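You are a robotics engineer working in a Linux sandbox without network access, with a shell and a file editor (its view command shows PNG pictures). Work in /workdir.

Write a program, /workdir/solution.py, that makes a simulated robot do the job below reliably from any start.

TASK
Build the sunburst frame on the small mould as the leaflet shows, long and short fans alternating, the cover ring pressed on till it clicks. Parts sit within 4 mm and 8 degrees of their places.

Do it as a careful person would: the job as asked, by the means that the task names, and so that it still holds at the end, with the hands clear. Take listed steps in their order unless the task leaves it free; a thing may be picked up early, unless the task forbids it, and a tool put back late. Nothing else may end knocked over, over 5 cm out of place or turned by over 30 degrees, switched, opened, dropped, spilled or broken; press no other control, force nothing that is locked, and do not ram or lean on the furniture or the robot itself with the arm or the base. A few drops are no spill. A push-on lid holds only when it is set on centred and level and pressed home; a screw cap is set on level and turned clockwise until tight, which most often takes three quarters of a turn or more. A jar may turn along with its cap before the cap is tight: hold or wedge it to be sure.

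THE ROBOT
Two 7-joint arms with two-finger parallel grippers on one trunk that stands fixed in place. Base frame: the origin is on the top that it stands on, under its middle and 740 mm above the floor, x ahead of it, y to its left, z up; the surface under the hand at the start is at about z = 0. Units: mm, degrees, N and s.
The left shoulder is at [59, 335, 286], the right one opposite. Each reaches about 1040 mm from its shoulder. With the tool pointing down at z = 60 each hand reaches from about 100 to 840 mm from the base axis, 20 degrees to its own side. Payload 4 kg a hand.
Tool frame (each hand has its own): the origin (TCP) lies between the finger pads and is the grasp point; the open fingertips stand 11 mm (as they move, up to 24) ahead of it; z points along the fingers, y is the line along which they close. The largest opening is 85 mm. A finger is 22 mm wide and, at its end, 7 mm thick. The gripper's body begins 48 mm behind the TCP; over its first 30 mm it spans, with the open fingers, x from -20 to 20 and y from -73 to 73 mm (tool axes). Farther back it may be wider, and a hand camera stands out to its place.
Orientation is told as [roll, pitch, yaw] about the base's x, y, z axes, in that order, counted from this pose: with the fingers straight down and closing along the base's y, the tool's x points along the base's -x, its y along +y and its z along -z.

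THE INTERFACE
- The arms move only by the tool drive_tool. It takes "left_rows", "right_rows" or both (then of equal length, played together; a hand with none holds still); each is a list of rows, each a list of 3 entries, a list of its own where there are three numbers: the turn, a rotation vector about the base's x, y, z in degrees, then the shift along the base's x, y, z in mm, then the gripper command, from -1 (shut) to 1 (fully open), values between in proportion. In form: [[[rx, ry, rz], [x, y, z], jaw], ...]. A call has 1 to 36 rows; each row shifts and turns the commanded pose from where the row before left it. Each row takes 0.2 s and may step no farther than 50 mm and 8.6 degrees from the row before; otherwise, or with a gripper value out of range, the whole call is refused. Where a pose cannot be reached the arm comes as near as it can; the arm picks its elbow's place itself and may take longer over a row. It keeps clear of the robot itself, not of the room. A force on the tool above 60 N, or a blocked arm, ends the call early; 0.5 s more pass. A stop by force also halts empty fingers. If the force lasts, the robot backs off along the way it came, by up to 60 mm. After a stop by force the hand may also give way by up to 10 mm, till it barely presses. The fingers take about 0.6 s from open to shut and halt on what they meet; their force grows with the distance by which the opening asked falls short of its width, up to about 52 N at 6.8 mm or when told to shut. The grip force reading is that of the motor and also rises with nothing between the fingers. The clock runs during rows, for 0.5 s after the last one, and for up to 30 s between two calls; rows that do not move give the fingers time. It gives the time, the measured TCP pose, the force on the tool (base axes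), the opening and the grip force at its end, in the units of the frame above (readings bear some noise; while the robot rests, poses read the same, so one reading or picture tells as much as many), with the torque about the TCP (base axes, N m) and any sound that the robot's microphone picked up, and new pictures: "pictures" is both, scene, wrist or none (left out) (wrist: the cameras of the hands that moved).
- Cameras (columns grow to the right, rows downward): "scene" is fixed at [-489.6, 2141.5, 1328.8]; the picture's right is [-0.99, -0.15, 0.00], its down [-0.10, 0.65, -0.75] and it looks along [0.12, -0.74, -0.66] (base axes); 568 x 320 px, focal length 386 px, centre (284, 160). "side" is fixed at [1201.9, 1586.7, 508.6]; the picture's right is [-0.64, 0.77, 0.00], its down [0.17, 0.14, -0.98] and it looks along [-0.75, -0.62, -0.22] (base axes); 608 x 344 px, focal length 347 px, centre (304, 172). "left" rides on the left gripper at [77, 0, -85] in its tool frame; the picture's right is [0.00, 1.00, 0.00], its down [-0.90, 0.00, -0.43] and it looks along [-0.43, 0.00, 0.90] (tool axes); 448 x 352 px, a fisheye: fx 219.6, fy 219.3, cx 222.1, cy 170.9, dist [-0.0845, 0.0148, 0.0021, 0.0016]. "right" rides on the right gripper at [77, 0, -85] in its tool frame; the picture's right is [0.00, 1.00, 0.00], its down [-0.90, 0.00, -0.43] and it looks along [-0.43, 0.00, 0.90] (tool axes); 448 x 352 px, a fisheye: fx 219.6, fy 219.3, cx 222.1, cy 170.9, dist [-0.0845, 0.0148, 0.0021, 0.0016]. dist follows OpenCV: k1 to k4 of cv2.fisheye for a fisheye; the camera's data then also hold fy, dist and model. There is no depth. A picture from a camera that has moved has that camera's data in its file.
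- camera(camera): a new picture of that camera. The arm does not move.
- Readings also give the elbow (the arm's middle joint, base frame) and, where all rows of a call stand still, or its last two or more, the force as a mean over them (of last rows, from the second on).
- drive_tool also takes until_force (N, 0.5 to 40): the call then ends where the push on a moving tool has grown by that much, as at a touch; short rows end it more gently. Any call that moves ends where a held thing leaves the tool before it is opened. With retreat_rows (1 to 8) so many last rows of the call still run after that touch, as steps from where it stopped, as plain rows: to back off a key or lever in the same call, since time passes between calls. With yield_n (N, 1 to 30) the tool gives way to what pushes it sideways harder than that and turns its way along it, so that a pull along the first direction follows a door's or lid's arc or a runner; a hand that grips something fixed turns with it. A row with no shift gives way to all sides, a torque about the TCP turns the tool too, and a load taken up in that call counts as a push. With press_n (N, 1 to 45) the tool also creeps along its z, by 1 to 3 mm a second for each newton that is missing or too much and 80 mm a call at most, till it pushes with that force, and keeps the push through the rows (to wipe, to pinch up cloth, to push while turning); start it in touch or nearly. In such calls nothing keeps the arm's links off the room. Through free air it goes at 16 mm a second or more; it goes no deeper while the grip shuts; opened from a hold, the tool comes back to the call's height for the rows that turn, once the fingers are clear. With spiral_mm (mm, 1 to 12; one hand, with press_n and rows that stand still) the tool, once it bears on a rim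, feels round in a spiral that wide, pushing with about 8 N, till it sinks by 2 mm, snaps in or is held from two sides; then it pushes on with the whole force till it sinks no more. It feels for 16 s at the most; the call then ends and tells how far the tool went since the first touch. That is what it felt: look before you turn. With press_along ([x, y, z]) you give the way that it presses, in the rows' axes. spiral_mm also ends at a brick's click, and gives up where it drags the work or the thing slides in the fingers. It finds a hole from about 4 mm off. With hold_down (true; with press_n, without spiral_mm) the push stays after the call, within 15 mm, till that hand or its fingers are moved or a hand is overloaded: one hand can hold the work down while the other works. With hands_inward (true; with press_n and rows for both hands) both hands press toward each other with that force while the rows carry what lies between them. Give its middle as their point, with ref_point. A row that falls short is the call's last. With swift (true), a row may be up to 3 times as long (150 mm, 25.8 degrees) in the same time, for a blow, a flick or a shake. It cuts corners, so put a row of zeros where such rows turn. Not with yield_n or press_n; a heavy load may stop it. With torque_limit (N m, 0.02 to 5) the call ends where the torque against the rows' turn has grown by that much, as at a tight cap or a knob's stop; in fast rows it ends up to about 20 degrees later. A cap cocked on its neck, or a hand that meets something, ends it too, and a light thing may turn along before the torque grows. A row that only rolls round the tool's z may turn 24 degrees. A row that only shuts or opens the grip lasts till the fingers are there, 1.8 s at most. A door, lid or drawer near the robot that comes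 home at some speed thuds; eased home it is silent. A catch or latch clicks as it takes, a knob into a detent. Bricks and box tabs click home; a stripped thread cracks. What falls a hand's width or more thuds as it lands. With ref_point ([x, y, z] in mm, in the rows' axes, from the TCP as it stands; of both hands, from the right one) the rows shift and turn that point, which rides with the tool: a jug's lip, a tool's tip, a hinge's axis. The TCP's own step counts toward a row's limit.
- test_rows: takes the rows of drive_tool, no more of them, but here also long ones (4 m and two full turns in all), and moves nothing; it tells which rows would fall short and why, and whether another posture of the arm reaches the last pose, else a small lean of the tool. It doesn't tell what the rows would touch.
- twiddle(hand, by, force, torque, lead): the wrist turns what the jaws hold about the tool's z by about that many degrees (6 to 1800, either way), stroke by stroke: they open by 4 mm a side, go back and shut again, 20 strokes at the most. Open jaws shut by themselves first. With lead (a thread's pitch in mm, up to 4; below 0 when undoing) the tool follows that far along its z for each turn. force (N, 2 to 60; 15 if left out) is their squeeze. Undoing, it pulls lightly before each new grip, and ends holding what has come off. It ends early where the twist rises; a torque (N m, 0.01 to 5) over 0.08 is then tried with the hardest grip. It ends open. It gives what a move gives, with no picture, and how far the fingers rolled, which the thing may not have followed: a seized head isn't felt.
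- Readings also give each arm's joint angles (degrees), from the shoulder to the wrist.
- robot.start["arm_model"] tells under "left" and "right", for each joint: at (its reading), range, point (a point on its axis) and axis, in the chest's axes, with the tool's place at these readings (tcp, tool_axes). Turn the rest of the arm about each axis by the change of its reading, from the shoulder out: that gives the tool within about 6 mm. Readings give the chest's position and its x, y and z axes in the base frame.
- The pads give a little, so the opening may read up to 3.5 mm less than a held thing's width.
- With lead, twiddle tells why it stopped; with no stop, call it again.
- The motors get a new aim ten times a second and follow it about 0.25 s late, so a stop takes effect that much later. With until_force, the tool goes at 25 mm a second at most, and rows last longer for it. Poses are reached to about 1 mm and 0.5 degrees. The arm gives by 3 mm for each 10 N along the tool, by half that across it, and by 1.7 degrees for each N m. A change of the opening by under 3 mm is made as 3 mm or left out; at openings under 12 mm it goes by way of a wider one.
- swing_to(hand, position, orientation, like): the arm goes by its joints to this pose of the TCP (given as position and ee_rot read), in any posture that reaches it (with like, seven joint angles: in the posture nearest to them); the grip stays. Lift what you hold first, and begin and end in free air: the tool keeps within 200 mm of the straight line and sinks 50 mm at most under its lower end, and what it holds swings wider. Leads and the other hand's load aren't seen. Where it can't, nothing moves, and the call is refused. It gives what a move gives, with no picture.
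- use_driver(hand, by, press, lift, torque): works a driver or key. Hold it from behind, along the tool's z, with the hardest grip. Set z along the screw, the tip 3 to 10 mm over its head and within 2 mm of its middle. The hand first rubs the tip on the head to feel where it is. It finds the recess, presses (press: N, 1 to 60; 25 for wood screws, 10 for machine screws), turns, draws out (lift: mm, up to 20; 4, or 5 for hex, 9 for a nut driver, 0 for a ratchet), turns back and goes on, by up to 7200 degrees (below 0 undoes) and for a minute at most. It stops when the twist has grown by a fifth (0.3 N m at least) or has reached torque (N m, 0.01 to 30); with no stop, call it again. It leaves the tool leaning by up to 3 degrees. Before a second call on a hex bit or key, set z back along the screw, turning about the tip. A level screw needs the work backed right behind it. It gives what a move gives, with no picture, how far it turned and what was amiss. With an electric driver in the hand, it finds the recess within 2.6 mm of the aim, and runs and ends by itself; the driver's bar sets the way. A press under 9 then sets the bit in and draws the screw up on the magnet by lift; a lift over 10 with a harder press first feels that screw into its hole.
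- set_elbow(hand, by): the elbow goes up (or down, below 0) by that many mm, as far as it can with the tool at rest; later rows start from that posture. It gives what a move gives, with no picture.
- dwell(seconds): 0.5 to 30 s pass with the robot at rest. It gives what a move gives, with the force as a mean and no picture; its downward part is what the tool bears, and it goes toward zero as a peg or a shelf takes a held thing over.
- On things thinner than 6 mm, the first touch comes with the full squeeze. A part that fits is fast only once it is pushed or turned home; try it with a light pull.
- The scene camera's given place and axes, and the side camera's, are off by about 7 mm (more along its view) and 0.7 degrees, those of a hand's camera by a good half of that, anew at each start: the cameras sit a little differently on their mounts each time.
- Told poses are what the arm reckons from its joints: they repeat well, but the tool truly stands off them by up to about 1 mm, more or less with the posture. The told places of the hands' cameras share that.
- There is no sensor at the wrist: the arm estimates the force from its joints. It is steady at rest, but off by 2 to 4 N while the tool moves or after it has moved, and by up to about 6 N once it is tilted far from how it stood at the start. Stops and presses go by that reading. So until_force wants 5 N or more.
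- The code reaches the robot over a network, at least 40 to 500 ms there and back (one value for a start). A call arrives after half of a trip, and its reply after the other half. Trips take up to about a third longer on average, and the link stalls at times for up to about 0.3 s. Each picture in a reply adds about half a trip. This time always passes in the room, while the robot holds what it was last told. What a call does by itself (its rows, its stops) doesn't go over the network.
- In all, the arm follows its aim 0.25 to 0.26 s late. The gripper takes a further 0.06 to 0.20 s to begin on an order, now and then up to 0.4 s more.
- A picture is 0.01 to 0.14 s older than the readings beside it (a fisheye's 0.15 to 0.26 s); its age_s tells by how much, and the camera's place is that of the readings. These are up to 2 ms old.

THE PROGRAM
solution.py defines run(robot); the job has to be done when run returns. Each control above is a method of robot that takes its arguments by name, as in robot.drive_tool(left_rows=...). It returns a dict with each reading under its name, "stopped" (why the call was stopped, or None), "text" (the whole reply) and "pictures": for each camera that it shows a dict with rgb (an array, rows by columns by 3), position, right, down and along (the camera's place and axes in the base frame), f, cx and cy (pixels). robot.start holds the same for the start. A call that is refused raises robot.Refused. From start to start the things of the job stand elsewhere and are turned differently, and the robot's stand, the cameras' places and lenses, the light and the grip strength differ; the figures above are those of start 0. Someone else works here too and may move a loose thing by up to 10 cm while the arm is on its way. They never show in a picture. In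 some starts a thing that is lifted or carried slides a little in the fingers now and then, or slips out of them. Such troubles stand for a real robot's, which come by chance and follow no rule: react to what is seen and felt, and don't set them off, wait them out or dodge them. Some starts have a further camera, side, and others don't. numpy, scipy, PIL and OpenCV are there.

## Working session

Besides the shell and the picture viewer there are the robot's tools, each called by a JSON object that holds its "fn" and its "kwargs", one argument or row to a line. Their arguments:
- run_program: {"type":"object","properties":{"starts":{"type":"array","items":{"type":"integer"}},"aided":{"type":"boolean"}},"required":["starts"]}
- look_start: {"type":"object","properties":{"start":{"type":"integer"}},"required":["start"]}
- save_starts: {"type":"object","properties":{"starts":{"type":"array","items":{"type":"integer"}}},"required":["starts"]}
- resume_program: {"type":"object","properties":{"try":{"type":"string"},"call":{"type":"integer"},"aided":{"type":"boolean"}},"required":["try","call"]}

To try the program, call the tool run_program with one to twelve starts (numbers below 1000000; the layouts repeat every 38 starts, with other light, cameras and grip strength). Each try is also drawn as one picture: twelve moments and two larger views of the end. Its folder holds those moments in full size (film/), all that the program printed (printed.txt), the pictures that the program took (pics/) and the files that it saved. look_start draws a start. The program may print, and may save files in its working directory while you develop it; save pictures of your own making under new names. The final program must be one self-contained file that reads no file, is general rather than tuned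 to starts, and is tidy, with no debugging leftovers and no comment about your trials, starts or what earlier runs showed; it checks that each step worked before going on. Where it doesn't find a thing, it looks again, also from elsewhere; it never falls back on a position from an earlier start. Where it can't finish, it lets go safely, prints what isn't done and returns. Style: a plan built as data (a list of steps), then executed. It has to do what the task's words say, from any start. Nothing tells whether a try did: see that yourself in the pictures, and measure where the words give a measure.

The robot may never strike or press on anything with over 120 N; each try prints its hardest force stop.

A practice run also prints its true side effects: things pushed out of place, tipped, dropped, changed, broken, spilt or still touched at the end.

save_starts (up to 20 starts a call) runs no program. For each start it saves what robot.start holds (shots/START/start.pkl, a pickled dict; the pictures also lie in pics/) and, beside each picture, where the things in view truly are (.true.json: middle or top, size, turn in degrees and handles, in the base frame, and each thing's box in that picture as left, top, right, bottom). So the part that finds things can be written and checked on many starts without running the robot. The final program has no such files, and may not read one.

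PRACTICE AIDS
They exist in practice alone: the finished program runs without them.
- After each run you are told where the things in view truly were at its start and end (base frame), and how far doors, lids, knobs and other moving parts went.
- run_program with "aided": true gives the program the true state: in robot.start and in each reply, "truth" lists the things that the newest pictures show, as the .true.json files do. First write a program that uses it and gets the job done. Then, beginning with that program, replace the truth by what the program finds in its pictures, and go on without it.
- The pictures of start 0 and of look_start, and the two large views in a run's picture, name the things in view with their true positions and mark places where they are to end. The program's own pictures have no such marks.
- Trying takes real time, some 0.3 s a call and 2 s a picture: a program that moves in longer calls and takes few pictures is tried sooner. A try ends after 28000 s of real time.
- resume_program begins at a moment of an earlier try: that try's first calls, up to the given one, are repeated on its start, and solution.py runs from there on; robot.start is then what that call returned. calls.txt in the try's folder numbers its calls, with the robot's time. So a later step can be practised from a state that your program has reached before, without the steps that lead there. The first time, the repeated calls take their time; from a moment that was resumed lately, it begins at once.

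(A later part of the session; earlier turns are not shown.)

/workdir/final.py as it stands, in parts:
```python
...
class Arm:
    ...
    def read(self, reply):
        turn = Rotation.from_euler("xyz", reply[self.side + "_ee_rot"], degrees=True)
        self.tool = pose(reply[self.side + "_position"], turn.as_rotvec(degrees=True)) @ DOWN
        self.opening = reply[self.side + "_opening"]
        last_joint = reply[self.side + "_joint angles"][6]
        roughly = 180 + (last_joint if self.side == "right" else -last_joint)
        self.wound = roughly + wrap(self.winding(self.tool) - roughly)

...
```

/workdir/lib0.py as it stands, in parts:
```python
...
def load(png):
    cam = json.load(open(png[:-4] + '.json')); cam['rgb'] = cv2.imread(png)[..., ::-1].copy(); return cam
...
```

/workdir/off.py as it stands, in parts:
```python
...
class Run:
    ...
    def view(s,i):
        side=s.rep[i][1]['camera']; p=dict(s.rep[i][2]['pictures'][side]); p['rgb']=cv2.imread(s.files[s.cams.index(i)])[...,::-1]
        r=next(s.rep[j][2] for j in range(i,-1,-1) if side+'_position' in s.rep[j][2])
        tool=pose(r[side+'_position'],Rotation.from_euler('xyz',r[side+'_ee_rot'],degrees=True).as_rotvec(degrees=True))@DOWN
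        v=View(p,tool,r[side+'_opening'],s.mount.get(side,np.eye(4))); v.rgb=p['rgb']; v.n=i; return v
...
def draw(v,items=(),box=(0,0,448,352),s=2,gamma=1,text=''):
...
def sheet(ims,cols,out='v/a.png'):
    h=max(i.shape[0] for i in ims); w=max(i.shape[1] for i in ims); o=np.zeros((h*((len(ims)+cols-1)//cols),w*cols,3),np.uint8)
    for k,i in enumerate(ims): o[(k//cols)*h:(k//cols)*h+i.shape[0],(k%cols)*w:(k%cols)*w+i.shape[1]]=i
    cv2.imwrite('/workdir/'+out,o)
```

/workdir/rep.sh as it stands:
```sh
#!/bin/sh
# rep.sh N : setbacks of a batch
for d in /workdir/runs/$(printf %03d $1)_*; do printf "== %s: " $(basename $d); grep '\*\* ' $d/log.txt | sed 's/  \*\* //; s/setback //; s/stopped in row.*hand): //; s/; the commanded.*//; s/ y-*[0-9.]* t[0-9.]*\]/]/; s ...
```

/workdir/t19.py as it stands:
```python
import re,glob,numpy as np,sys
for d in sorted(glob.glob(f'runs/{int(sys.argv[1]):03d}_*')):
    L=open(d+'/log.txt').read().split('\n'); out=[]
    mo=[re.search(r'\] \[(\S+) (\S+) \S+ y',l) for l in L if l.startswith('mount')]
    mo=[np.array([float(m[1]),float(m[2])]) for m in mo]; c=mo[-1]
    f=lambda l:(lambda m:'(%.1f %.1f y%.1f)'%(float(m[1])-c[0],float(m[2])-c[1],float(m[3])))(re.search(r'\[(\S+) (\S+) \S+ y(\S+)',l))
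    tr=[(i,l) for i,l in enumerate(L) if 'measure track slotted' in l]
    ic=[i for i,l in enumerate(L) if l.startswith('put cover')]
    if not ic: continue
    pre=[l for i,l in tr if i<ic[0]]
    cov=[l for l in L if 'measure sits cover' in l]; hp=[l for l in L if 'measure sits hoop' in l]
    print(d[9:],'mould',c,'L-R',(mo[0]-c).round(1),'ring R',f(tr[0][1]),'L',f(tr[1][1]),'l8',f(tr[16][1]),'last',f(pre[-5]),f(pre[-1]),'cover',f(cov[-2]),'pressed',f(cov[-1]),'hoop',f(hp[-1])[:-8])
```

```bash
cd /workdir; ls runs | grep -c ^018; ./rep.sh 18 1100; python3 t19.py 18 | cut -c1-200
```

```text
12
== 018_start114: DROP hoop 0 [448 -266 130];fingers did not get around hoop;DROP long 0 [445 18 114];DROP long 6 [400 -137 111];DROP long 12 [568 68 130];DROP short 9 [513 14 130];fans have shifted;fans have shifted;fans have shifted;fans have shifted;

== 018_start115: DROP slotted ring 0 [553 -299 129];DROP long 0 [554 66 114];fingers did not get around long;fingers did not get around long;DROP long 6 [502 83 130];DROP long 8 [557 161 129];DROP short 7 [512 -6 129];short was not where it had been seen;DROP short 11 [573 142 129];DROP short 15 [675 309 129];

== 018_start117: DROP hoop 0 [595 -72 109];DROP slotted ring 0 [570 -43 129];DROP long 6 [639 187 129];DROP long 8 [586 1 129];DROP long 14 [595 112 129];

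== 018_start122: long has slid in fingers;DROP long 14 [453 185 129];DROP short 1 [525 57 129];fingers did not get around short;fingers did not get around short;fingers did not get around short;fingers did not get around short;DROP short 3 [580 284 129];fingers did not get around short;fingers did not get around short;fingers did not get around short;fingers did not get around short;fingers did not get around short;fingers did not get around short;fingers did not get around short;fingers did not get around short;DROP short 11 [558 199 130];fingers did not get around short;fingers did not get around short;fingers did not get around short;fingers did not get around short;fingers did not get around short;fingers did not get around short;fingers did not get around short;fingers did not get around short;fingers did not get around short;

== 018_start123: DROP long 0 [647 164 130];DROP long 6 [726 202 130];DROP short 15 [624 134 129];

== 018_start126: held thing left tool;fingers did not get around hoop;DROP slotted ring 0 [569 -44 129];DROP long 6 [588 219 130];fingers did not get around long;fingers did not get around long;fingers did not get around long;fingers did not get around long;DROP long 10 [617 -29 129];DROP long 12 [538 213 130];DROP short 1 [521 107 113];DROP short 15 [636 208 129];DROP cover ring 0 [586 -37 134];fans have shifted;cover ring was not where it had been seen;cover ring did not click;cover ring did not click;cover ring did not click;cover ring did not click;cover ring did not click;cover ring did not click;cover ring did not click;

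== 018_start128: DROP slotted ring 0 [569 -123 129];held thing left tool;DROP long 4 [466 -19 129];fingers did not get around long;fingers did not get around long;DROP long 8 [558 189 129];DROP long 12 [644 -20 112];DROP long 14 [474 167 129];DROP short 1 [542 198 129];fans have shifted;fans have shifted;DROP cover ring 0 [621 -132 134];fans have shifted;fans have shifted;

== 018_start129: DROP long 8 [672 105 130];long was not where it had been seen;

== 018_start130: DROP slotted ring 0 [564 -150 129];DROP long 0 [581 150 129];fingers did not get around long;fingers did not get around long;fingers did not get around long;DROP long 6 [537 -13 129];DROP long 8 [525 -37 130];DROP long 12 [642 -18 129];DROP short 3 [589 186 129];DROP short 7 [543 155 129];DROP short 15 [542 134 129];

== 018_start133: DROP hoop 0 [495 -267 129];DROP slotted ring 0 [498 -396 129];slotted ring was not where it had been seen;DROP short 11 [558 8 129];short was not where it had been seen;short was not where it had been seen;DROP short 13 [579 -41 113];DROP short 15 [547 229 130];fans have shifted;

== 018_start142: DROP hoop 0 [520 -78 111];DROP long 2 [409 136 130];DROP long 6 [331 169 130];DROP long 12 [335 93 129];

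== 018_start145: DROP long 2 [634 203 130];DROP long 6 [462 150 129];DROP long 10 [550 -8 129];DROP long 14 [382 203 129];DROP short 9 [470 158 129];fingers did not get around short;fingers did not get around short;fingers did not get around short;DROP short 11 [600 30 129];short was not where it had been seen;fingers did not get around short;DROP short 15 [546 286 129];fans have shifted;long did not go into its place;long has slid in fingers;fingers did not get around long;fingers did not get around long;fingers did not get around long;long was not where it had been seen;long did not go into its place;fans have shifted;long did not go into its place;long did not go into its place;long did not go into its place;long did not go into its place;long did not go into its place;long did not go into its place;long did not go into its place;

start114 mould [455.7 -69.1] L-R [-0.6 -0.6] ring R (-0.3 0.7 y6.0) L (-0.3 0.1 y96.1) l8 (0.3 0.6 y97.0) last (-0.4 0.5 y98.7) (-0.7 0.2 y98.7) cover (-1.4 0.8 y98.7) pressed (-0.7 1.0 y98.7) hoop (0
start115 mould [554.7 -20.8] L-R [0.3 0.2] ring R (-0.7 -0.3 y-0.2) L (-0.3 -0.3 y89.9) l8 (0.7 -1.0 y89.0) last (0.1 -0.7 y89.4) (0.0 -1.3 y89.5) cover (-1.1 -1.1 y89.5) pressed (-0.6 -0.7 y89.5) hoo
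start123 mould [555.  -19.6] L-R [ 0.2 -0.1] ring R (0.3 -0.3 y0.1) L (1.3 0.0 y90.3) l8 (1.1 0.7 y91.0) last (1.1 0.5 y91.0) (0.9 0.3 y91.1) cover (-0.1 1.1 y91.1) pressed (0.5 1.5 y91.1) hoop (1.3 1
start126 mould [554.3  30.1] L-R [0.4 0.2] ring R (0.2 0.7 y1.0) L (0.6 1.0 y91.0) l8 (-0.1 0.3 y90.6) last (-0.9 -0.4 y90.0) (-1.2 -0.5 y90.0) cover (-2.0 0.6 y90.0) pressed (-2.2 -1.4 y90.3) hoop (0Traceback (most recent call last):
  File "/workdir/t19.py", line 12, in <module>
    print(d[9:],'mould',c,'L-R',(mo[0]-c).round(1),'ring R',f(tr[0][1]),'L',f(tr[1][1]),'l8',f(tr[16][1]),'last',f(pre[-5]),f(pre[-1]),'cover',f(cov[-2]),'pressed',f(cov[-1]),'hoop',f(hp[-1])[:-8])
                                                                                                                                                 ~~~^^^^
IndexError: list index out of range
```

```bash
cd /workdir && cat > t24.py <<'E'
exec(open('off.py').read())
def after(r,pat,nth=-1):
    i=[k for k,l in enumerate(r.log) if pat in l][nth]
    return [int(re.match(r'  #(\d+)',l)[1]) for l in r.log[i:] if re.match(r'  #\d+ camera',l)]
if __name__=='__main__':
    ims=[]
    for st,pat in ((117,'DROP'),(142,'DROP'),(128,'DROP cover'),(122,'DROP')):
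        r=Run(18,st); c=after(r,pat)
        for i in c[:3]: ims.append(draw(r.view(i),[],box=(44,0,404,300),s=1.5 if 0 else 2,text=str(st)))
    sheet([cv2.resize(i,None,fx=.72,fy=.72,interpolation=cv2.INTER_AREA) for i in ims],3)
E
python3 t24.py
```

```text
(no output)
```

View /workdir/v/a.png

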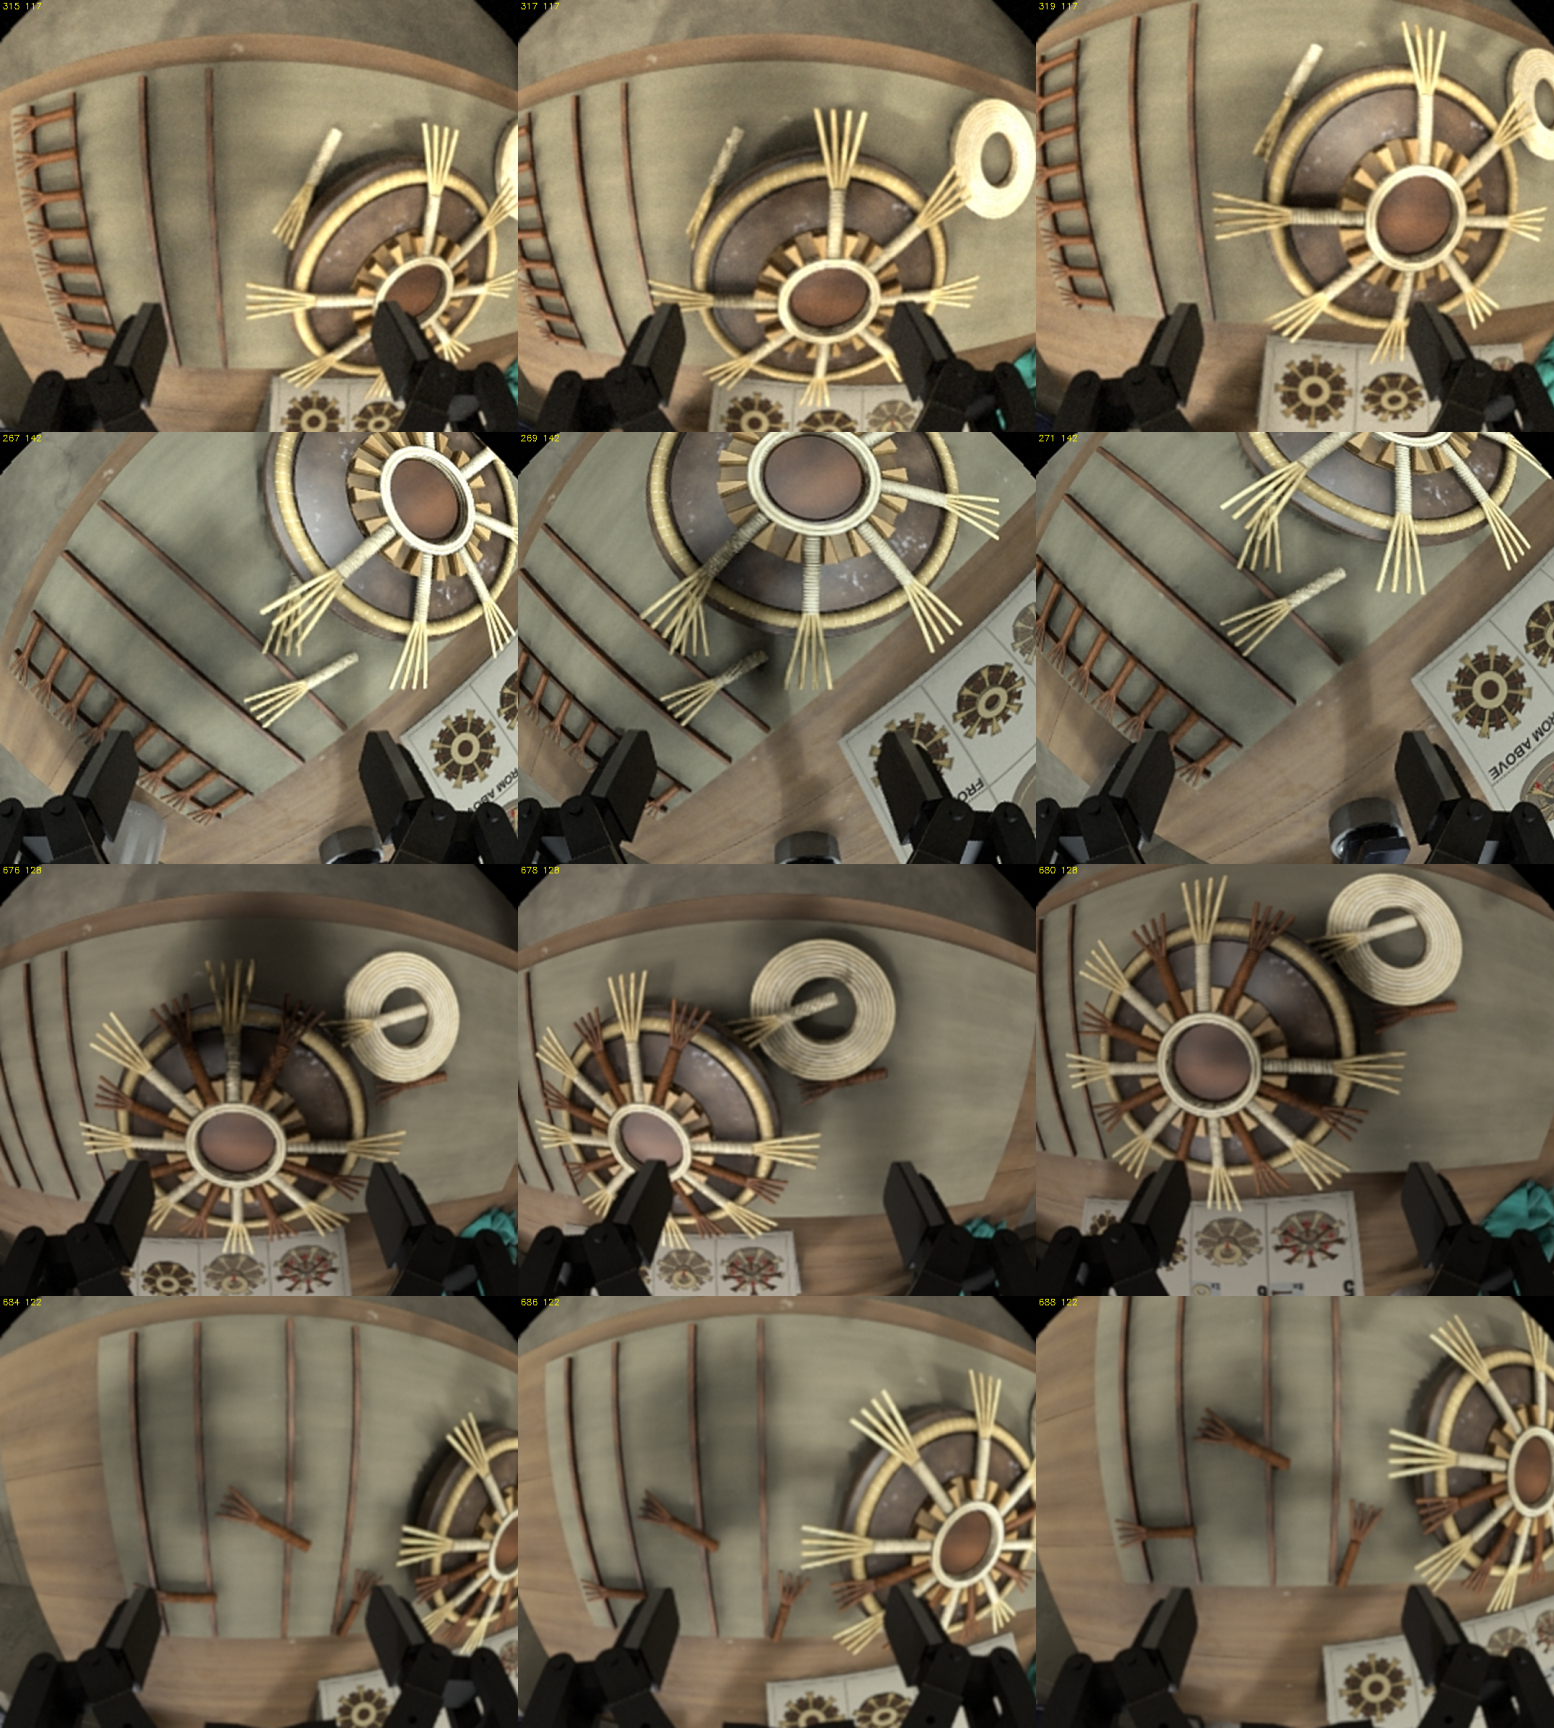

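```bash
cd /workdir && grep -n "60 N\|above 60\|force on the tool rose\|overload" runs/018_start145/log.txt runs/018_start126/log.txt | cut -c1-230 | head -4; grep -n "stopped" runs/018_start145/log.txt | grep -v "changed by as much" | cut -c1-220; awk '/DROP short fan 11/{f=1} f' runs/018_start145/log.txt | grep -v "camera\|measure sits\|  !! " | cut -c1-170 | grep -v "^  #[0-9]* t[0-9]* [lr] n[0-9]* \[" | head -48
```

```text
runs/018_start145/log.txt:64:  #48 t108 r n13 until_force=6 [548.7, -120.2, 81.8] [-0.1, 0.3, -157.6] Fz 1.7 op 12.0 stopped in row 13 (right hand): the force on the tool passed its limit at 60 N (the readings ar {'stops so far': 
runs/018_start145/log.txt:65:  #49 t109 r n2 [547.6, -120.5, 81.0] [-0.1, 0.3, -157.6] Fz 1.6 op 23.6  {'stops so far': '1, the hardest at 60 N'}
runs/018_start145/log.txt:66:  #50 t111 r n4 [547.9, -120.1, 101.7] [-0.1, 0.3, -157.6] Fz -1.8 op 23.6  {'stops so far': '1, the hardest at 60 N'}
runs/018_start145/log.txt:68:  #51 t112 r n2 [547.9, -120.6, 126.6] [-0.1, 0.3, -157.6] Fz -0.9 op 23.6  {'stops so far': '1, the hardest at 60 N'}
64:  #48 t108 r n13 until_force=6 [548.7, -120.2, 81.8] [-0.1, 0.3, -157.6] Fz 1.7 op 12.0 stopped in row 13 (right hand): the force on the tool passed its limit at 60 N (the readings ar {'stops so far': '1, the hardest 
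855:  #534 t961 l n33 until_force=6 [510.5, 323.7, 70.8] [0.0, 0.1, 90.3] Fz -0.1 op 0.0 stopped in row 23 (left hand): the held thing left the tool; the commanded pose is now the meas {'heard': 'thud', 'stops so far': '
  ** DROP short fan 11 [600.5 30.8 129.8 y179.8 t0.3]
  ** setback dropped
comb short fan 11 [609.44196589  30.83041784 133.71627774]
note_strays short fan [609.44196589  30.83041784 133.71627774]
   detect short fan 0.87[577.9 106.9 10.9 y-16.3 t5.1] 0.45[543.4 -105.1 67.3 y115.9 t14.2]
find short fan 11
   detect short fan 0.95[578.2 105.2 12.1 y-15.6 t0.0]
   measure far short fan [578.2 105.2 10.0 y-15.7 t5.6] d [ 0.7 -1.  -0.9] [-0.5 -0.1  0.6] sup 0.97
   detect short fan 0.95[578.3 105.7 15.6 y-15.9 t6.4]
   measure find short fan [578.2 105.7 15.6 y-15.9 t7.2] d [-0. -0. -0.] [-0.8 -0.   0. ] sup 0.97 0.90 0.95 0.02
comb short fan 11 [621.9927794   93.21551994  15.05867491]
note_strays short fan [621.9927794   93.21551994  15.05867491]
   detect short fan 0.95[580.7 107.2 12.1 y-0.3 t7.8] 0.46[494.2 116.5 96.1 y-93.7 t13.3]
  ** setback the short fan was not where it had been seen
find short fan 11
   detect short fan 0.95[580.7 106.2 11.5 y-0.4 t0.0] 0.43[601.9 233.3 6.8 y179.8 t0.0] 0.49[660.2 233.0 7.3 y179.8 t0.0] 0.45[643.4 233.4 6.8 y179.7 t0.0] 0.48[698.6 234
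   measure far short fan [580.6 106.1 9.7 y-0.3 t8.2] d [-0.3 -1.4 -2.6] [ 0.5  0.5 -0.1] sup 0.97
   detect short fan 0.95[580.6 106.6 15.4 y-0.3 t10.7]
   measure find short fan [580.7 106.6 15.1 y-0.3 t11.9] d [ 0. -0.  0.] [ 1.3 -0.4  0.1] sup 0.95 0.95 0.91 0.96
take short fan [580.7 106.6 15.1 y-0.3 t11.9] [37.5 0.0 16.7 y180.0 t0.0] 2
  #580 t1052 l n9 until_force=8 [619.3, 106.3, 37.5] [-0.2, 0.5, -0.5] Fz -0.4 op 19.6 stopped in row 9 (left hand): the force on the tool changed by as much as was asked
  #582 t1056 l n9 until_force=8 [608.9, 106.3, 37.4] [0.0, 0.4, -0.1] Fz -0.1 op 19.6 stopped in row 9 (left hand): the force on the tool changed by as much as was asked;
  #584 t1060 l n9 until_force=8 [600.1, 106.4, 37.2] [0.0, 0.3, -0.6] Fz 0.0 op 19.6 stopped in row 9 (left hand): the force on the tool changed by as much as was asked; 
  #586 t1063 l n9 until_force=8 [593.6, 107.1, 37.0] [0.1, 0.9, -0.1] Fz 0.7 op 19.6 stopped in row 9 (left hand): the force on the tool changed by as much as was asked; 
  ** setback the fingers did not get around the short fan
comb short fan 11 [600.33743133 106.91556585  40.12042164]
note_strays short fan [600.33743133 106.91556585  40.12042164]
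   detect short fan 0.89[580.3 106.9 11.2 y-0.2 t7.4]
find short fan 11
   detect short fan 0.95[580.7 106.8 10.9 y-0.3 t0.0] 0.52[661.4 232.7 8.4 y179.8 t0.0] 0.43[601.0 234.1 6.2 y179.8 t0.0] 0.48[527.3 234.0 6.4 y0.2 t0.0] 0.43[638.5 233.9
   measure far short fan [580.6 106.8 9.3 y-0.3 t7.8] d [ 0.2 -0.4 -2.2] [ 0.6  0.4 -0.1] sup 0.97
   detect short fan 0.95[580.7 106.9 15.4 y-0.4 t9.8]
   measure find short fan [580.7 106.4 15.7 y-0.1 t11.3] d [ 0.  -0.2  0.3] [1.5 0.1 0.3] sup 0.90 0.95 0.86 0.89
take short fan [580.7 106.4 15.7 y-0.1 t11.3] [32.0 0.0 16.7 y180.0 t0.0] 2
  #604 t1101 l n9 until_force=8 [613.1, 105.5, 37.0] [-0.1, 0.5, 0.1] Fz 6.1 op 19.2  {'stops so far': '1, the hardest at 60 N'}
  #606 t1104 l n7 until_force=8 [604.5, 105.2, 37.0] [-0.2, 0.7, 0.1] Fz 5.3 op 19.2  {'stops so far': '1, the hardest at 60 N'}
  #608 t1108 l n8 until_force=8 [595.5, 106.0, 37.2] [-0.1, 0.6, 0.2] Fz 1.1 op 19.2 stopped in row 8 (left hand): the force on the tool changed by as much as was asked; 
  #610 t1111 l n9 until_force=8 [588.2, 108.1, 33.6] [-0.2, 0.9, -0.1] Fz 3.5 op 18.8  {'stops so far': '1, the hardest at 60 N'}
lay_on_rack short fan 2 [6.6 -1.5 18.0 y-179.9 t0.2]
lay_down short fan [549.2 307.6 38.6 y-90.1 t0.2]
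  #615 t1128 l n33 until_force=6 [548.6, 307.8, 40.6] [-0.1, 0.0, 89.8] Fz -0.2 op 11.6 stopped in row 33 (left hand): the force on the tool changed by as much as was ask
find short fan 11
   detect short fan 0.96[548.6 301.5 19.8 y90.0 t0.0] 0.89[519.5 493.2 10.1 y-97.0 t0.0] 0.54[722.6 234.1 8.0 y-168.5 t0.0] 0.42[701.8 227.4 7.5 y-176.1 t0.0]
   measure far short fan [548.6 301.6 19.6 y90.0 t0.0] d [ 0.6  2.3 -1. ] [0.  0.  0.2] sup 0.96
   measure find short fan [548.8 301.5 20.6 y90.0 t0.0] d [-0.  -0.2  1. ] [0. 0. 0.] sup 0.96 0.95
take short fan [548.8 301.5 20.6 y90.0 t0.0] [37.5 0.0 16.7 y180.0 t0.0] None
  #623 t1138 l n9 until_force=8 [548.6, 338.9, 36.8] [0.1, 0.0, 90.3] Fz -0.3 op 24.4  {'stops so far': '1, the hardest at 60 N'}
put short fan 11 [37.4 -0.1 14.8 y-179.7 t0.1]
```

```bash
cd /workdir && awk '/DROP cover/{f=1} f' runs/018_start126/log.txt | grep -v "camera\|measure sits [ls]\|measure track" | cut -c1-170 | grep -v "^  #[0-9]* t[0-9]* [lr] n[0-9]* \[.*op [0-9.]*  $" | head -52
```

```text
  ** DROP cover ring 0 [586.8 -37.4 134.2 y22.5 t0.1]
  ** setback dropped
  !! put Setback('dropped')
comb cover ring 0 [568.97768354   6.80712026 120.10005209]
   measure sits cover ring [552.3 30.7 69.4 y90.0 t0.0] d [ 1.1  0.8 -1.1] [0. 0. 0.] sup 0.08 0.16 0.10
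  !! not seated cover ring 0
note_strays cover ring [568.97768354   6.80712026 120.10005209]
   detect cover ring 0.90[597.4 -36.1 73.5 y-0.0 t5.8]
find cover ring 0
   detect cover ring
   measure far cover ring [597.4 -36.3 73.5 y-0.0 t6.2] d [-0.  -0.2 -0. ] [0.3 0.3 0. ] sup 0.95
   measure find cover ring [597.3 -36.3 73.2 y-0.0 t6.2] d [-0.   0.  -0.3] [ 0.2 -0.2 -0. ] sup 0.95 0.90
take cover ring [597.3 -36.3 73.2 y-0.0 t6.2] [18.2 -43.9 34.2 y22.5 t0.0] None
  #659 t1374 r n9 until_force=8 [617.6, -83.2, 102.1] [-6.0, -1.6, -157.8] Fz -2.1 op 54.5  
lay_down cover ring [703.8 -201.1 43.4 y22.5 t0.0]
  #664 t1390 r n33 until_force=6 [704.1, -200.9, 42.0] [-0.4, 0.0, -157.4] Fz 4.3 op 36.3  
inspect
   measure sits hoop [554.9 31.3 54.7 y90.0 t0.0] d [ 1.8 -1.4  0.7] [ 0.  0. -0.] sup 0.69 0.79 0.82 0.80
  !! not seated long fan 0
note_strays long fan [553.45959547  29.42778423  57.        ]
   detect long fan 0.94[553.4 78.7 55.3 y91.1 t4.8] 0.43[563.1 -16.0 53.4 y157.0 t32.2] 0.41[578.1 73.6 42.7 y-60.2 t9.2]
  ** setback fans have shifted
find long fan 0
   detect long fan 0.48[659.0 120.5 8.4 y153.1 t0.0] 0.43[546.0 156.6 20.8 y-155.4 t0.0]
   measure far long fan [553.9 76.3 56.7 y91.2 t5.7] d [-2.3 -0.3  2.5] [ 0.1 -0.9  0.1] sup 0.93
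   detect long fan 0.88[553.4 76.2 67.4 y91.0 t0.0]
   measure find long fan [553.5 76.2 67.5 y91.0 t0.0] d [ 0.  -0.   0.1] [0.  0.  0.1] sup 0.93 0.88 0.86 0.88
take long fan [553.5 76.2 67.5 y91.0 t0.0] [42.5 0.0 16.7 y180.0 t0.0] 3
  #684 t1448 r n9 until_force=8 [553.0, 118.5, 83.9] [0.0, 0.2, 91.0] Fz -0.3 op 19.5  
lay_on_rack long fan 3 [42.4 0.2 16.9 y180.0 t0.1]
lay_down long fan [432.7 252.9 38.3 y-89.9 t0.1]
  #688 t1462 r n33 until_force=6 [433.7, 253.3, 38.6] [0.0, 0.0, 90.3] Fz 0.8 op 11.6 stopped in row 33 (right hand): the force on the tool changed by as much as was aske
find long fan 0
   detect long fan 0.88[433.1 211.0 20.7 y90.6 t0.0] 0.42[430.7 251.1 8.8 y76.7 t0.0]
   measure far long fan [433.2 211.3 20.1 y90.6 t0.0] d [ 0.8 -0.3 -1.3] [0.  0.  0.4] sup 0.88
   measure find long fan [432.7 210.5 21.7 y90.5 t0.0] d [-0.8  0.4  1.6] [ 0.   0.  -0.1] sup 0.91 0.96
take long fan [432.7 210.5 21.7 y90.5 t0.0] [42.5 0.0 16.7 y180.0 t0.0] None
  #696 t1475 r n9 until_force=8 [432.4, 252.9, 38.1] [0.0, -0.1, 90.3] Fz 0.0 op 24.1  
put long fan 0 [42.2 0.3 15.9 y-179.7 t0.1]
   measure in_hand long fan [553.4 73.8 98.1 y89.8 t0.0] d [-0.1  0.1 -0.1] [ 0.1 -0.2 -0. ] sup 0.75
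  #702 t1486 r n11 until_force=6 [553.0, 117.8, 84.0] [0.0, 0.1, 90.2] Fz -1.7 op 11.6  
check long fan 0
inspect
   measure sits hoop [554.8 31.3 54.9 y90.3 t0.0] d [ 1.8 -1.6  0.9] [ 0.  0. -0.] sup 0.65 0.78 0.77 0.73
find cover ring 0
   detect cover ring 0.98[685.0 -156.4 9.6 y0.0 t0.0]
   measure far cover ring [685.0 -156.4 9.6 y-0.0 t0.0] d [-0.7  0.9  0.5] [0. 0. 0.] sup 0.98
   measure find cover ring [684.9 -156.3 9.7 y-0.0 t0.0] d [-0.   0.   0.1] [0. 0. 0.] sup 0.98 0.08
comb cover ring 0 [ 684.94736786 -156.34558887    9.68934951]
   measure sits cover ring [552.1 28.7 68.4 y90.3 t0.0] d [-0.8  1.  -2.1] [0. 0. 0.] sup 0.53 0.31 0.13
  ** setback the cover ring was not where it had been seen
  !! find Setback('the cover ring was not where it had been seen')
```

```bash
cd /workdir && awk '/DROP short fan 15/{f=1} f' runs/018_start145/log.txt | grep -v "camera\|measure track\|detect\|measure far" | sed "s/{'stops.*//" | cut -c1-150 | grep -v "^  #[0-9]* t[0-9]* [lr] n[0-9]* \[.*op [0-9.]*  *$" | awk '/measure sits/{p=$0;next} /not seated/{print p;next} {print}' | head -64; grep -n "measure track" runs/018_start145/log.txt | awk '{print $1,$6,$7,$9,$NF}' | awk 'NR%9==0' | tr '\n' ';'; grep -m1 "passed its limit" runs/018_start145/log.txt >/dev/null; python3 -c "
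import pickle;r=pickle.load(open('runs/018_start145/replies.pkl','rb'));print(r[48][2]['stopped'])"
```

```text
  ** DROP short fan 15 [546.5 286.9 129.9 y-95.8 t0.2]
  ** setback dropped
  !! put Setback('dropped')
comb short fan 15 [547.76922951 294.1820793  133.65808947]
   measure sits short fan [522.6 21.6 68.0 y69.1 t0.0] d [-1.4  0.9 -0. ] [0.  0.  1.8] sup 0.18 0.07 0.09
note_strays short fan [547.76922951 294.1820793  133.65808947]
find short fan 15
   measure find short fan [567.4 284.2 20.2 y98.3 t0.0] d [-0.  -0.2  0.9] [0.  0.  0.2] sup 0.84 0.60
take short fan [567.4 284.2 20.2 y98.3 t0.0] [37.5 0.0 16.7 y180.0 t0.0] None
  #708 t1301 l n9 until_force=8 [562.0, 321.9, 39.9] [0.1, 0.0, 98.6] Fz 5.3 op 24.0  
put short fan 15 [37.7 0.1 18.2 y-179.8 t0.2]
   measure in_hand short fan [523.0 23.6 97.7 y67.5 t0.0] d [ 0.9  0.  -0.2] [-0.   0.1  0. ] sup 0.83
  #714 t1311 l n11 until_force=6 [536.6, 57.7, 86.5] [0.2, 0.0, 67.2] Fz -1.5 op 12.0  
check short fan 15
inspect
   measure sits hoop [502.7 -21.8 55.1 y89.9 t0.0] d [-3.2  2.4  1.1] [0. 0. 0.] sup 0.81 0.74 0.80 0.83
   measure sits long fan [471.0 -52.9 68.0 y-137.8 t0.0] d [ 3.  -2.3 -0. ] [ 0.   0.  -2.7] sup 0.00 0.87 0.95 0.96
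   measure sits long fan [502.4 -81.6 69.9 y-88.4 t0.0] d [17.7 -0.8  1.9] [0.  0.  1.7] sup 0.40 0.00 0.39 0.43
   measure sits long fan [537.2 13.5 67.7 y44.7 t0.0] d [ 0.1 -0.1 -0.3] [ 0.   0.  -0.2] sup 0.08 0.10 0.00 0.05
note_strays long fan [505.06563259 -18.58854753  57.        ]
  ** setback fans have shifted
find long fan 6
   measure find long fan [505.1 -66.1 68.4 y-93.2 t0.0] d [-0.  -0.1  0.1] [0.  0.  0.1] sup 0.71 0.87 0.87 0.96
take long fan [505.1 -66.1 68.4 y-93.2 t0.0] [42.5 0.0 16.7 y180.0 t0.0] 2
  #737 t1358 l n9 until_force=8 [503.2, -108.5, 85.0] [0.0, -0.2, -93.0] Fz -1.0 op 18.8  
lay_on_rack long fan 2 [42.4 -0.2 16.6 y-179.8 t0.4]
lay_down long fan [549.9 205.5 37.5 y-89.2 t0.4]
  #741 t1374 l n33 until_force=6 [549.5, 206.1, 38.8] [-0.3, 0.5, 91.1] Fz 0.4 op 11.6 stopped in row 33 (left hand): the force on the tool changed by
find long fan 6
   measure find long fan [550.7 166.1 21.2 y91.3 t0.0] d [-0.  -0.2  0.5] [0.  0.  0.1] sup 0.95 0.93
take long fan [550.7 166.1 21.2 y91.3 t0.0] [42.5 0.0 16.7 y180.0 t0.0] None
  #749 t1385 l n9 until_force=8 [549.9, 209.0, 37.7] [0.1, -0.1, 91.0] Fz -1.3 op 24.0  
put long fan 6 [42.9 0.3 16.0 y180.0 t0.1]
   measure in_hand long fan [471.6 -51.1 97.6 y-134.9 t0.0] d [ 1.5 -0.1 -0.1] [-0.1  0.   0. ] sup 0.81
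  #755 t1397 l n11 until_force=6 [442.3, -80.9, 95.8] [0.3, -0.1, -135.0] Fz -0.6 op 11.6 stopped in row 10 (left hand): the force on the tool changed
   measure in_hand long fan [471.3 -51.4 97.3 y-135.0 t0.0] d [ 1.6 -0.1 -0.2] [ 0.2 -0.1 -0. ] sup 0.69
  #759 t1402 l n11 until_force=6 [442.8, -81.2, 95.8] [-0.1, 0.0, -135.5] Fz -1.0 op 11.6 stopped in row 10 (left hand): the force on the tool changed
  ** setback the long fan did not go into its place
  !! put Setback('the long fan did not go into its place')
lay_down long fan [549.7 208.6 37.9 y-88.7 t0.0]
  #762 t1416 l n33 until_force=6 [550.2, 209.1, 37.4] [0.1, -0.2, 91.6] Fz 2.3 op 11.6  
comb long fan 6 [549.50435655 222.42311969  38.76691454]
   measure sits long fan [469.4 -53.4 68.7 y-136.7 t0.0] d [ 3.9 -2.1  0.7] [ 0.   0.  -1.5] sup 0.76 0.87 0.74
note_strays long fan [549.50435655 222.42311969  38.76691454]
inspect
   measure sits hoop [502.7 -21.9 55.0 y89.8 t0.0] d [-3.3  2.2  1. ] [0. 0. 0.] sup 0.74 0.70 0.76 0.81
find long fan 6
   measure find long fan [471.1 -52.9 68.1 y-137.5 t0.0] d [ 0.  -0.3  0.8] [0.  0.  0.1] sup 0.93 0.79 0.83 0.96
take long fan [471.1 -52.9 68.1 y-137.5 t0.0] [42.5 0.0 16.7 y180.0 t0.0] 2
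  #788 t1469 l n9 until_force=8 [439.9, -81.3, 85.0] [0.0, 0.2, -137.3] Fz 0.2 op 18.4  
lay_on_rack long fan 2 [42.2 0.2 17.2 y-179.8 t0.2]
lay_down long fan [425.0 203.6 38.4 y-89.8 t0.2]
  #792 t1484 l n33 until_force=6 [425.4, 203.8, 38.6] [0.1, 0.1, 90.3] Fz -0.1 op 12.0 stopped in row 33 (left hand): the force on the tool changed by
find long fan 6
   measure find long fan [425.8 162.6 21.5 y90.5 t0.0] d [-0.  -0.4  1.2] [0.  0.  0.3] sup 0.82 0.93
take long fan [425.8 162.6 21.5 y90.5 t0.0] [42.5 0.0 16.7 y180.0 t0.0] None
  #800 t1495 l n9 until_force=8 [425.7, 204.8, 38.0] [0.1, 0.1, 90.3] Fz -0.1 op 24.0  
put long fan 6 [42.3 -0.1 15.6 y179.8 t0.1]
   measure in_hand long fan [474.4 -49.4 98.4 y-135.4 t0.0] d [-1.6 -0.   0.1] [0.3 0.1 0. ] sup 0.46
  ** setback the long fan has slid in the fingers
  !! put Setback('the long fan has slid in the fingers')
lay_down long fan [425.4 205.1 38.1 y-89.5 t0.0]
  #806 t1516 l n33 until_force=6 [425.7, 204.7, 37.5] [0.2, 0.2, 90.7] Fz -1.2 op 11.6 stopped in row 33 (left hand): the force on the tool changed by
comb long fan 6 [426.18253261 218.04009664  41.29847541]
260: [505.0 -19.2 y88.4 0.96;537: [504.5 -18.9 y89.2 0.90;659: [505.2 -18.6 y87.9 0.96;1156: [505.0 -18.7 y89.9 0.95;1271: [505.0 -18.5 y89.8 0.97;1438: [505.3 -18.5 y87.1 0.97;1771: [505.4 -19.6 y86.7 0.18;1865: [506.3 -20.1 y86.3 0.17;2036: [506.1 -19.0 y87.6 0.18;2120: [506.5 -19.9 y86.6 0.14;2231: [506.6 -20.0 y86.7 0.18;stopped in row 13 (right hand): the force on the tool passed its limit at 60 N (the readings are from after the stop); the commanded pose is now the measured one
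```

```bash
cd /workdir && awk '/^put cover/{n++} n>=2' runs/018_start126/log.txt | grep -v "camera\|measure sits [ls]\|measure track" | cut -c1-170 | head -30; grep -c "^put cover" runs/018_start126/log.txt; tail -120 runs/018_start126/log.txt | head -0; awk '/^press/{n++} n==1' runs/018_start126/log.txt | cut -c1-200 | head -14; grep -B22 -m1 "^press" runs/018_start126/log.txt | grep -v camera | cut -c1-170
```

```text
1
```

```bash
cd /workdir && ls && wc -l src/*.py && cat mk.sh && cat src/a_geometry.py src/b_outlines.py
```

```text
__pycache__
ba.py
dev_tail.py
dims.py
ev1.py
ev2.py
exp1.py
final.py
geo.py
held.pkl
held17.pkl
kr0.pkl
lib0.py
mk.sh
mont.py
off.py
pics
refit.py
rep.sh
runs
shots
solution.py
src
src_old1
src_old2
src_old3
start0
steps.pkl
t1.py
t10.py
t11.py
t12.py
t13.py
t14.py
t15.py
t16.py
t17.py
t18.py
t19.py
t2.py
t20.py
t21.py
t22.py
t23.py
t24.py
t3.py
t4.py
t5.py
t6.py
t7.py
t8.py
t9.py
t_spot.py
tints.py
tints2.py
up.py
v
x_cover.py
x_drop.py
x_probe.py
x_smoke.py
   83 src/a_geometry.py
   84 src/b_outlines.py
  213 src/c_vision.py
  154 src/d_arm.py
  593 src/e_builder.py
 1127 total
#!/bin/sh
cd /workdir; cat src/[a-z]_*.py > final.py
if [ "$1" = final ]; then cp final.py solution.py; else cat final.py $1 dev_tail.py > solution.py; fi
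python3 -m py_compile solution.py && wc -l final.py
"""Builds the sunburst frame on the small mould, in the order of the leaflet.

Parts are found by fitting their known outlines to the pictures of the hand cameras. Each one is
looked at twice before it is taken, measured again in the fingers, set down by touch and checked
in its place. Lengths are in mm and angles in degrees; a pose is a 4 x 4 matrix in the base frame.
"""
from collections import Counter
from contextlib import suppress
from dataclasses import dataclass
from functools import lru_cache
from itertools import product

import cv2
import numpy as np
from scipy.ndimage import map_coordinates, maximum_filter
from scipy.optimize import least_squares
from scipy.spatial.transform import Rotation

# ---------------------------------------------------------------- poses

X, Y, Z = np.eye(3)
DOWN = np.diag([-1.0, 1.0, -1.0, 1.0])
inv = np.linalg.inv
norm = np.linalg.norm


def pose(at=(0, 0, 0), turn=(0, 0, 0)):
    """The pose with this origin and this rotation vector."""
    result = np.eye(4)
    result[:3, :3] = Rotation.from_rotvec(np.radians(turn)).as_matrix()
    result[:3, 3] = at
    return result


def level(at, yaw=0.0):
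    return pose(at, yaw * Z)


def carry(frame, points):
    return np.asarray(points, float) @ frame[:3, :3].T + frame[:3, 3]


def shifted(frame, by):
    return pose(by) @ frame


def at_height(frame, z):
    return shifted(frame, (z - frame[2, 3]) * Z)


def turn_of(frame):
    return Rotation.from_matrix(frame[:3, :3]).as_rotvec(degrees=True)


def bearing(vector):
    return np.degrees(np.arctan2(vector[1], vector[0]))


def yaw_of(frame):
    return bearing(frame[:3, 0])


def tilt_of(frame):
    return np.degrees(np.arccos(min(1.0, abs(frame[2, 2]))))


def heading(yaw):
    return np.array([np.cos(np.radians(yaw)), np.sin(np.radians(yaw)), 0.0])


def wrap(angle, period=360.0):
    return (angle + period / 2) % period - period / 2


def apart(a, b):
    """The level distance between two poses."""
    return norm(a[:2, 3] - b[:2, 3])


def unit(vectors):
    return vectors / (norm(vectors, axis=-1, keepdims=True) + 1e-9)


# ---------------------------------------------------------------- outlines of the parts

# A tint is two ways of weighing red, green and blue. A part is higher than what lies around it in
# at least one of them: in brightness where it is lit, and in hue where it lies in a shadow.
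CREAM = ((-0.5, 2.0, -0.5), (-2.5, 2.5, 0.0))
STRAW = ((0.0, 1.25, -0.25), (0.75, 1.5, -2.0))
RED = ((1.75, -0.75, -0.75), (2.2, -0.9, -1.3))
BROWN = ((1.75, -0.6, -1.15), (1.5, -1.5, 0.0))
WOOD = ((1.0, 0.25, -0.25), (2.0, -0.5, -0.5))
UNCLEAR = np.nan
STEM = 5.7      # the radius of a fan's stem


class Outline:
    """A part's edges in its own frame, in short pieces that run from `point` by `tangent` either way.
    An edge lies `radius` beside its point, as a rod's does. Where the `wall` beneath an edge faces
    the camera, the edge shows that much lower. The part looks the same when turned by its `period`.
    At its `core` points it is either `red` or pale."""

    def __init__(self, edges, middle=(0, 0, 0), period=0.0, core=(), red=False):
        self.point, self.tangent, self.outward, self.tint, self.radius, self.wall, self.group = (
            np.array(column, float) for column in zip(*edges))
        self.middle, self.period = np.array(middle, float), period
        self.core, self.red = np.reshape(core, (-1, 3)), red

    def attitudes(self, tilts):
        """The ways in which the part may be turned, if it tilts by one of these angles."""
        for yaw in np.arange(0, self.period or 1, 3.0):
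            yield level((0, 0, 0), yaw)
            for tilt in tilts:
                for axis in (yaw + 90, yaw - 90) if self.period == 360 else range(0, 360, 30):
                    yield pose(turn=tilt * heading(axis)) @ level((0, 0, 0), yaw)


def circle(r, z, facing, tint, radius=0.0, wall=0.0, group=0, count=64):
    return [(r * heading(a) + z * Z, 2 * heading(a + 90), facing * heading(a), tint, radius, wall, group)
            for a in np.arange(count) * 360 / count]


def rod(start, end, parts, sides, tint, radius, group):
    along = unit(end - start)
    return [(start + part * (end - start), 2.4 * along, side * np.cross(Z, along), tint, radius, 0.0, group)
            for part in parts for side in sides]


def mould_outline(rim=120.7, rim_z=-6.0, boss=33.9, boss_z=3.8):
    return Outline(circle(rim, rim_z, 1, BROWN, 2.0, UNCLEAR, count=96)
                   + circle(boss, boss_z, 1, BROWN, 0.7, UNCLEAR, 1))


def hoop_outline(r=110.0, z=6.0, tube=4.6):
    return Outline(circle(r, z, 1, STRAW, tube) + circle(r, z, -1, STRAW, tube, group=1))


def ring_outline(outer=41.7, inner=37.8, collar_z=16.2, slot=15.3, teeth=63.3, teeth_z=17.5):
    edges = circle(outer, collar_z, 1, CREAM, 1.8, UNCLEAR) + circle(inner, collar_z, -1, CREAM, 1.8, UNCLEAR)
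    for angle in np.arange(16) * 22.5:
        out, across, tooth = heading(angle), heading(angle + 90), heading(angle + 11.25)
        edges += [(r * out + side * slot / 2 * across + teeth_z * Z, 2 * out, -side * across, WOOD, 0.0, 0.0, 1)
                  for r in (52, 58) for side in (-1, 1)]
        edges.append((teeth * tooth + teeth_z * Z, 2 * np.cross(Z, tooth), tooth, WOOD, 0.0, 0.0, 1))
    return Outline(edges, period=22.5)


def cover_outline(outer=63.5, inner=33.0, z=17.2, wall=8.5):
    return Outline(circle(outer, z, 1, CREAM, 2.0, wall) + circle(inner, z, -1, CREAM, 2.0, UNCLEAR, 1))


def fan_outline(length, spread, stem_tint, tint, held=False, hidden=0, ray=1.9, root=4.5):
    """A fan with its butt at the origin and its rays along x, but for a `hidden` length of its stem."""
    edges = rod(0 * X, 54 * X, np.linspace(0.1, 0.9, 9), (-1, 1), stem_tint, STEM, 0)
    for y in (-3, -1.5, 0, 1.5, 3):
        rim = np.sqrt(STEM ** 2 - y ** 2)
        edges.append(((0, y, rim), 1.2 * Y, -X, stem_tint, 0.0, 2 * rim if held else UNCLEAR, 0))
    for place in (-1, -1 / 3, 1 / 3, 1):
        start, end = 54 * X + place * root * Y, length * X + place * spread * Y
        edges += rod(start, end, (0.55, 0.67, 0.79, 0.91), (-1, 1), tint, ray, 1)
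        if abs(place) == 1:
            edges += rod(start, end, (0.2, 0.37), (place,), tint, ray, 1)
        edges += [(end, 0.8 * Y, X, tint, 0.8, 0.0, 1)] * 2
    core = [(x, 0, STEM / 2) for x in range(max(10, hidden), 50, 4)]
    return Outline([edge for edge in edges if edge[0][0] >= hidden], (length / 2, 0, 0), 360.0, core, tint is RED)
```

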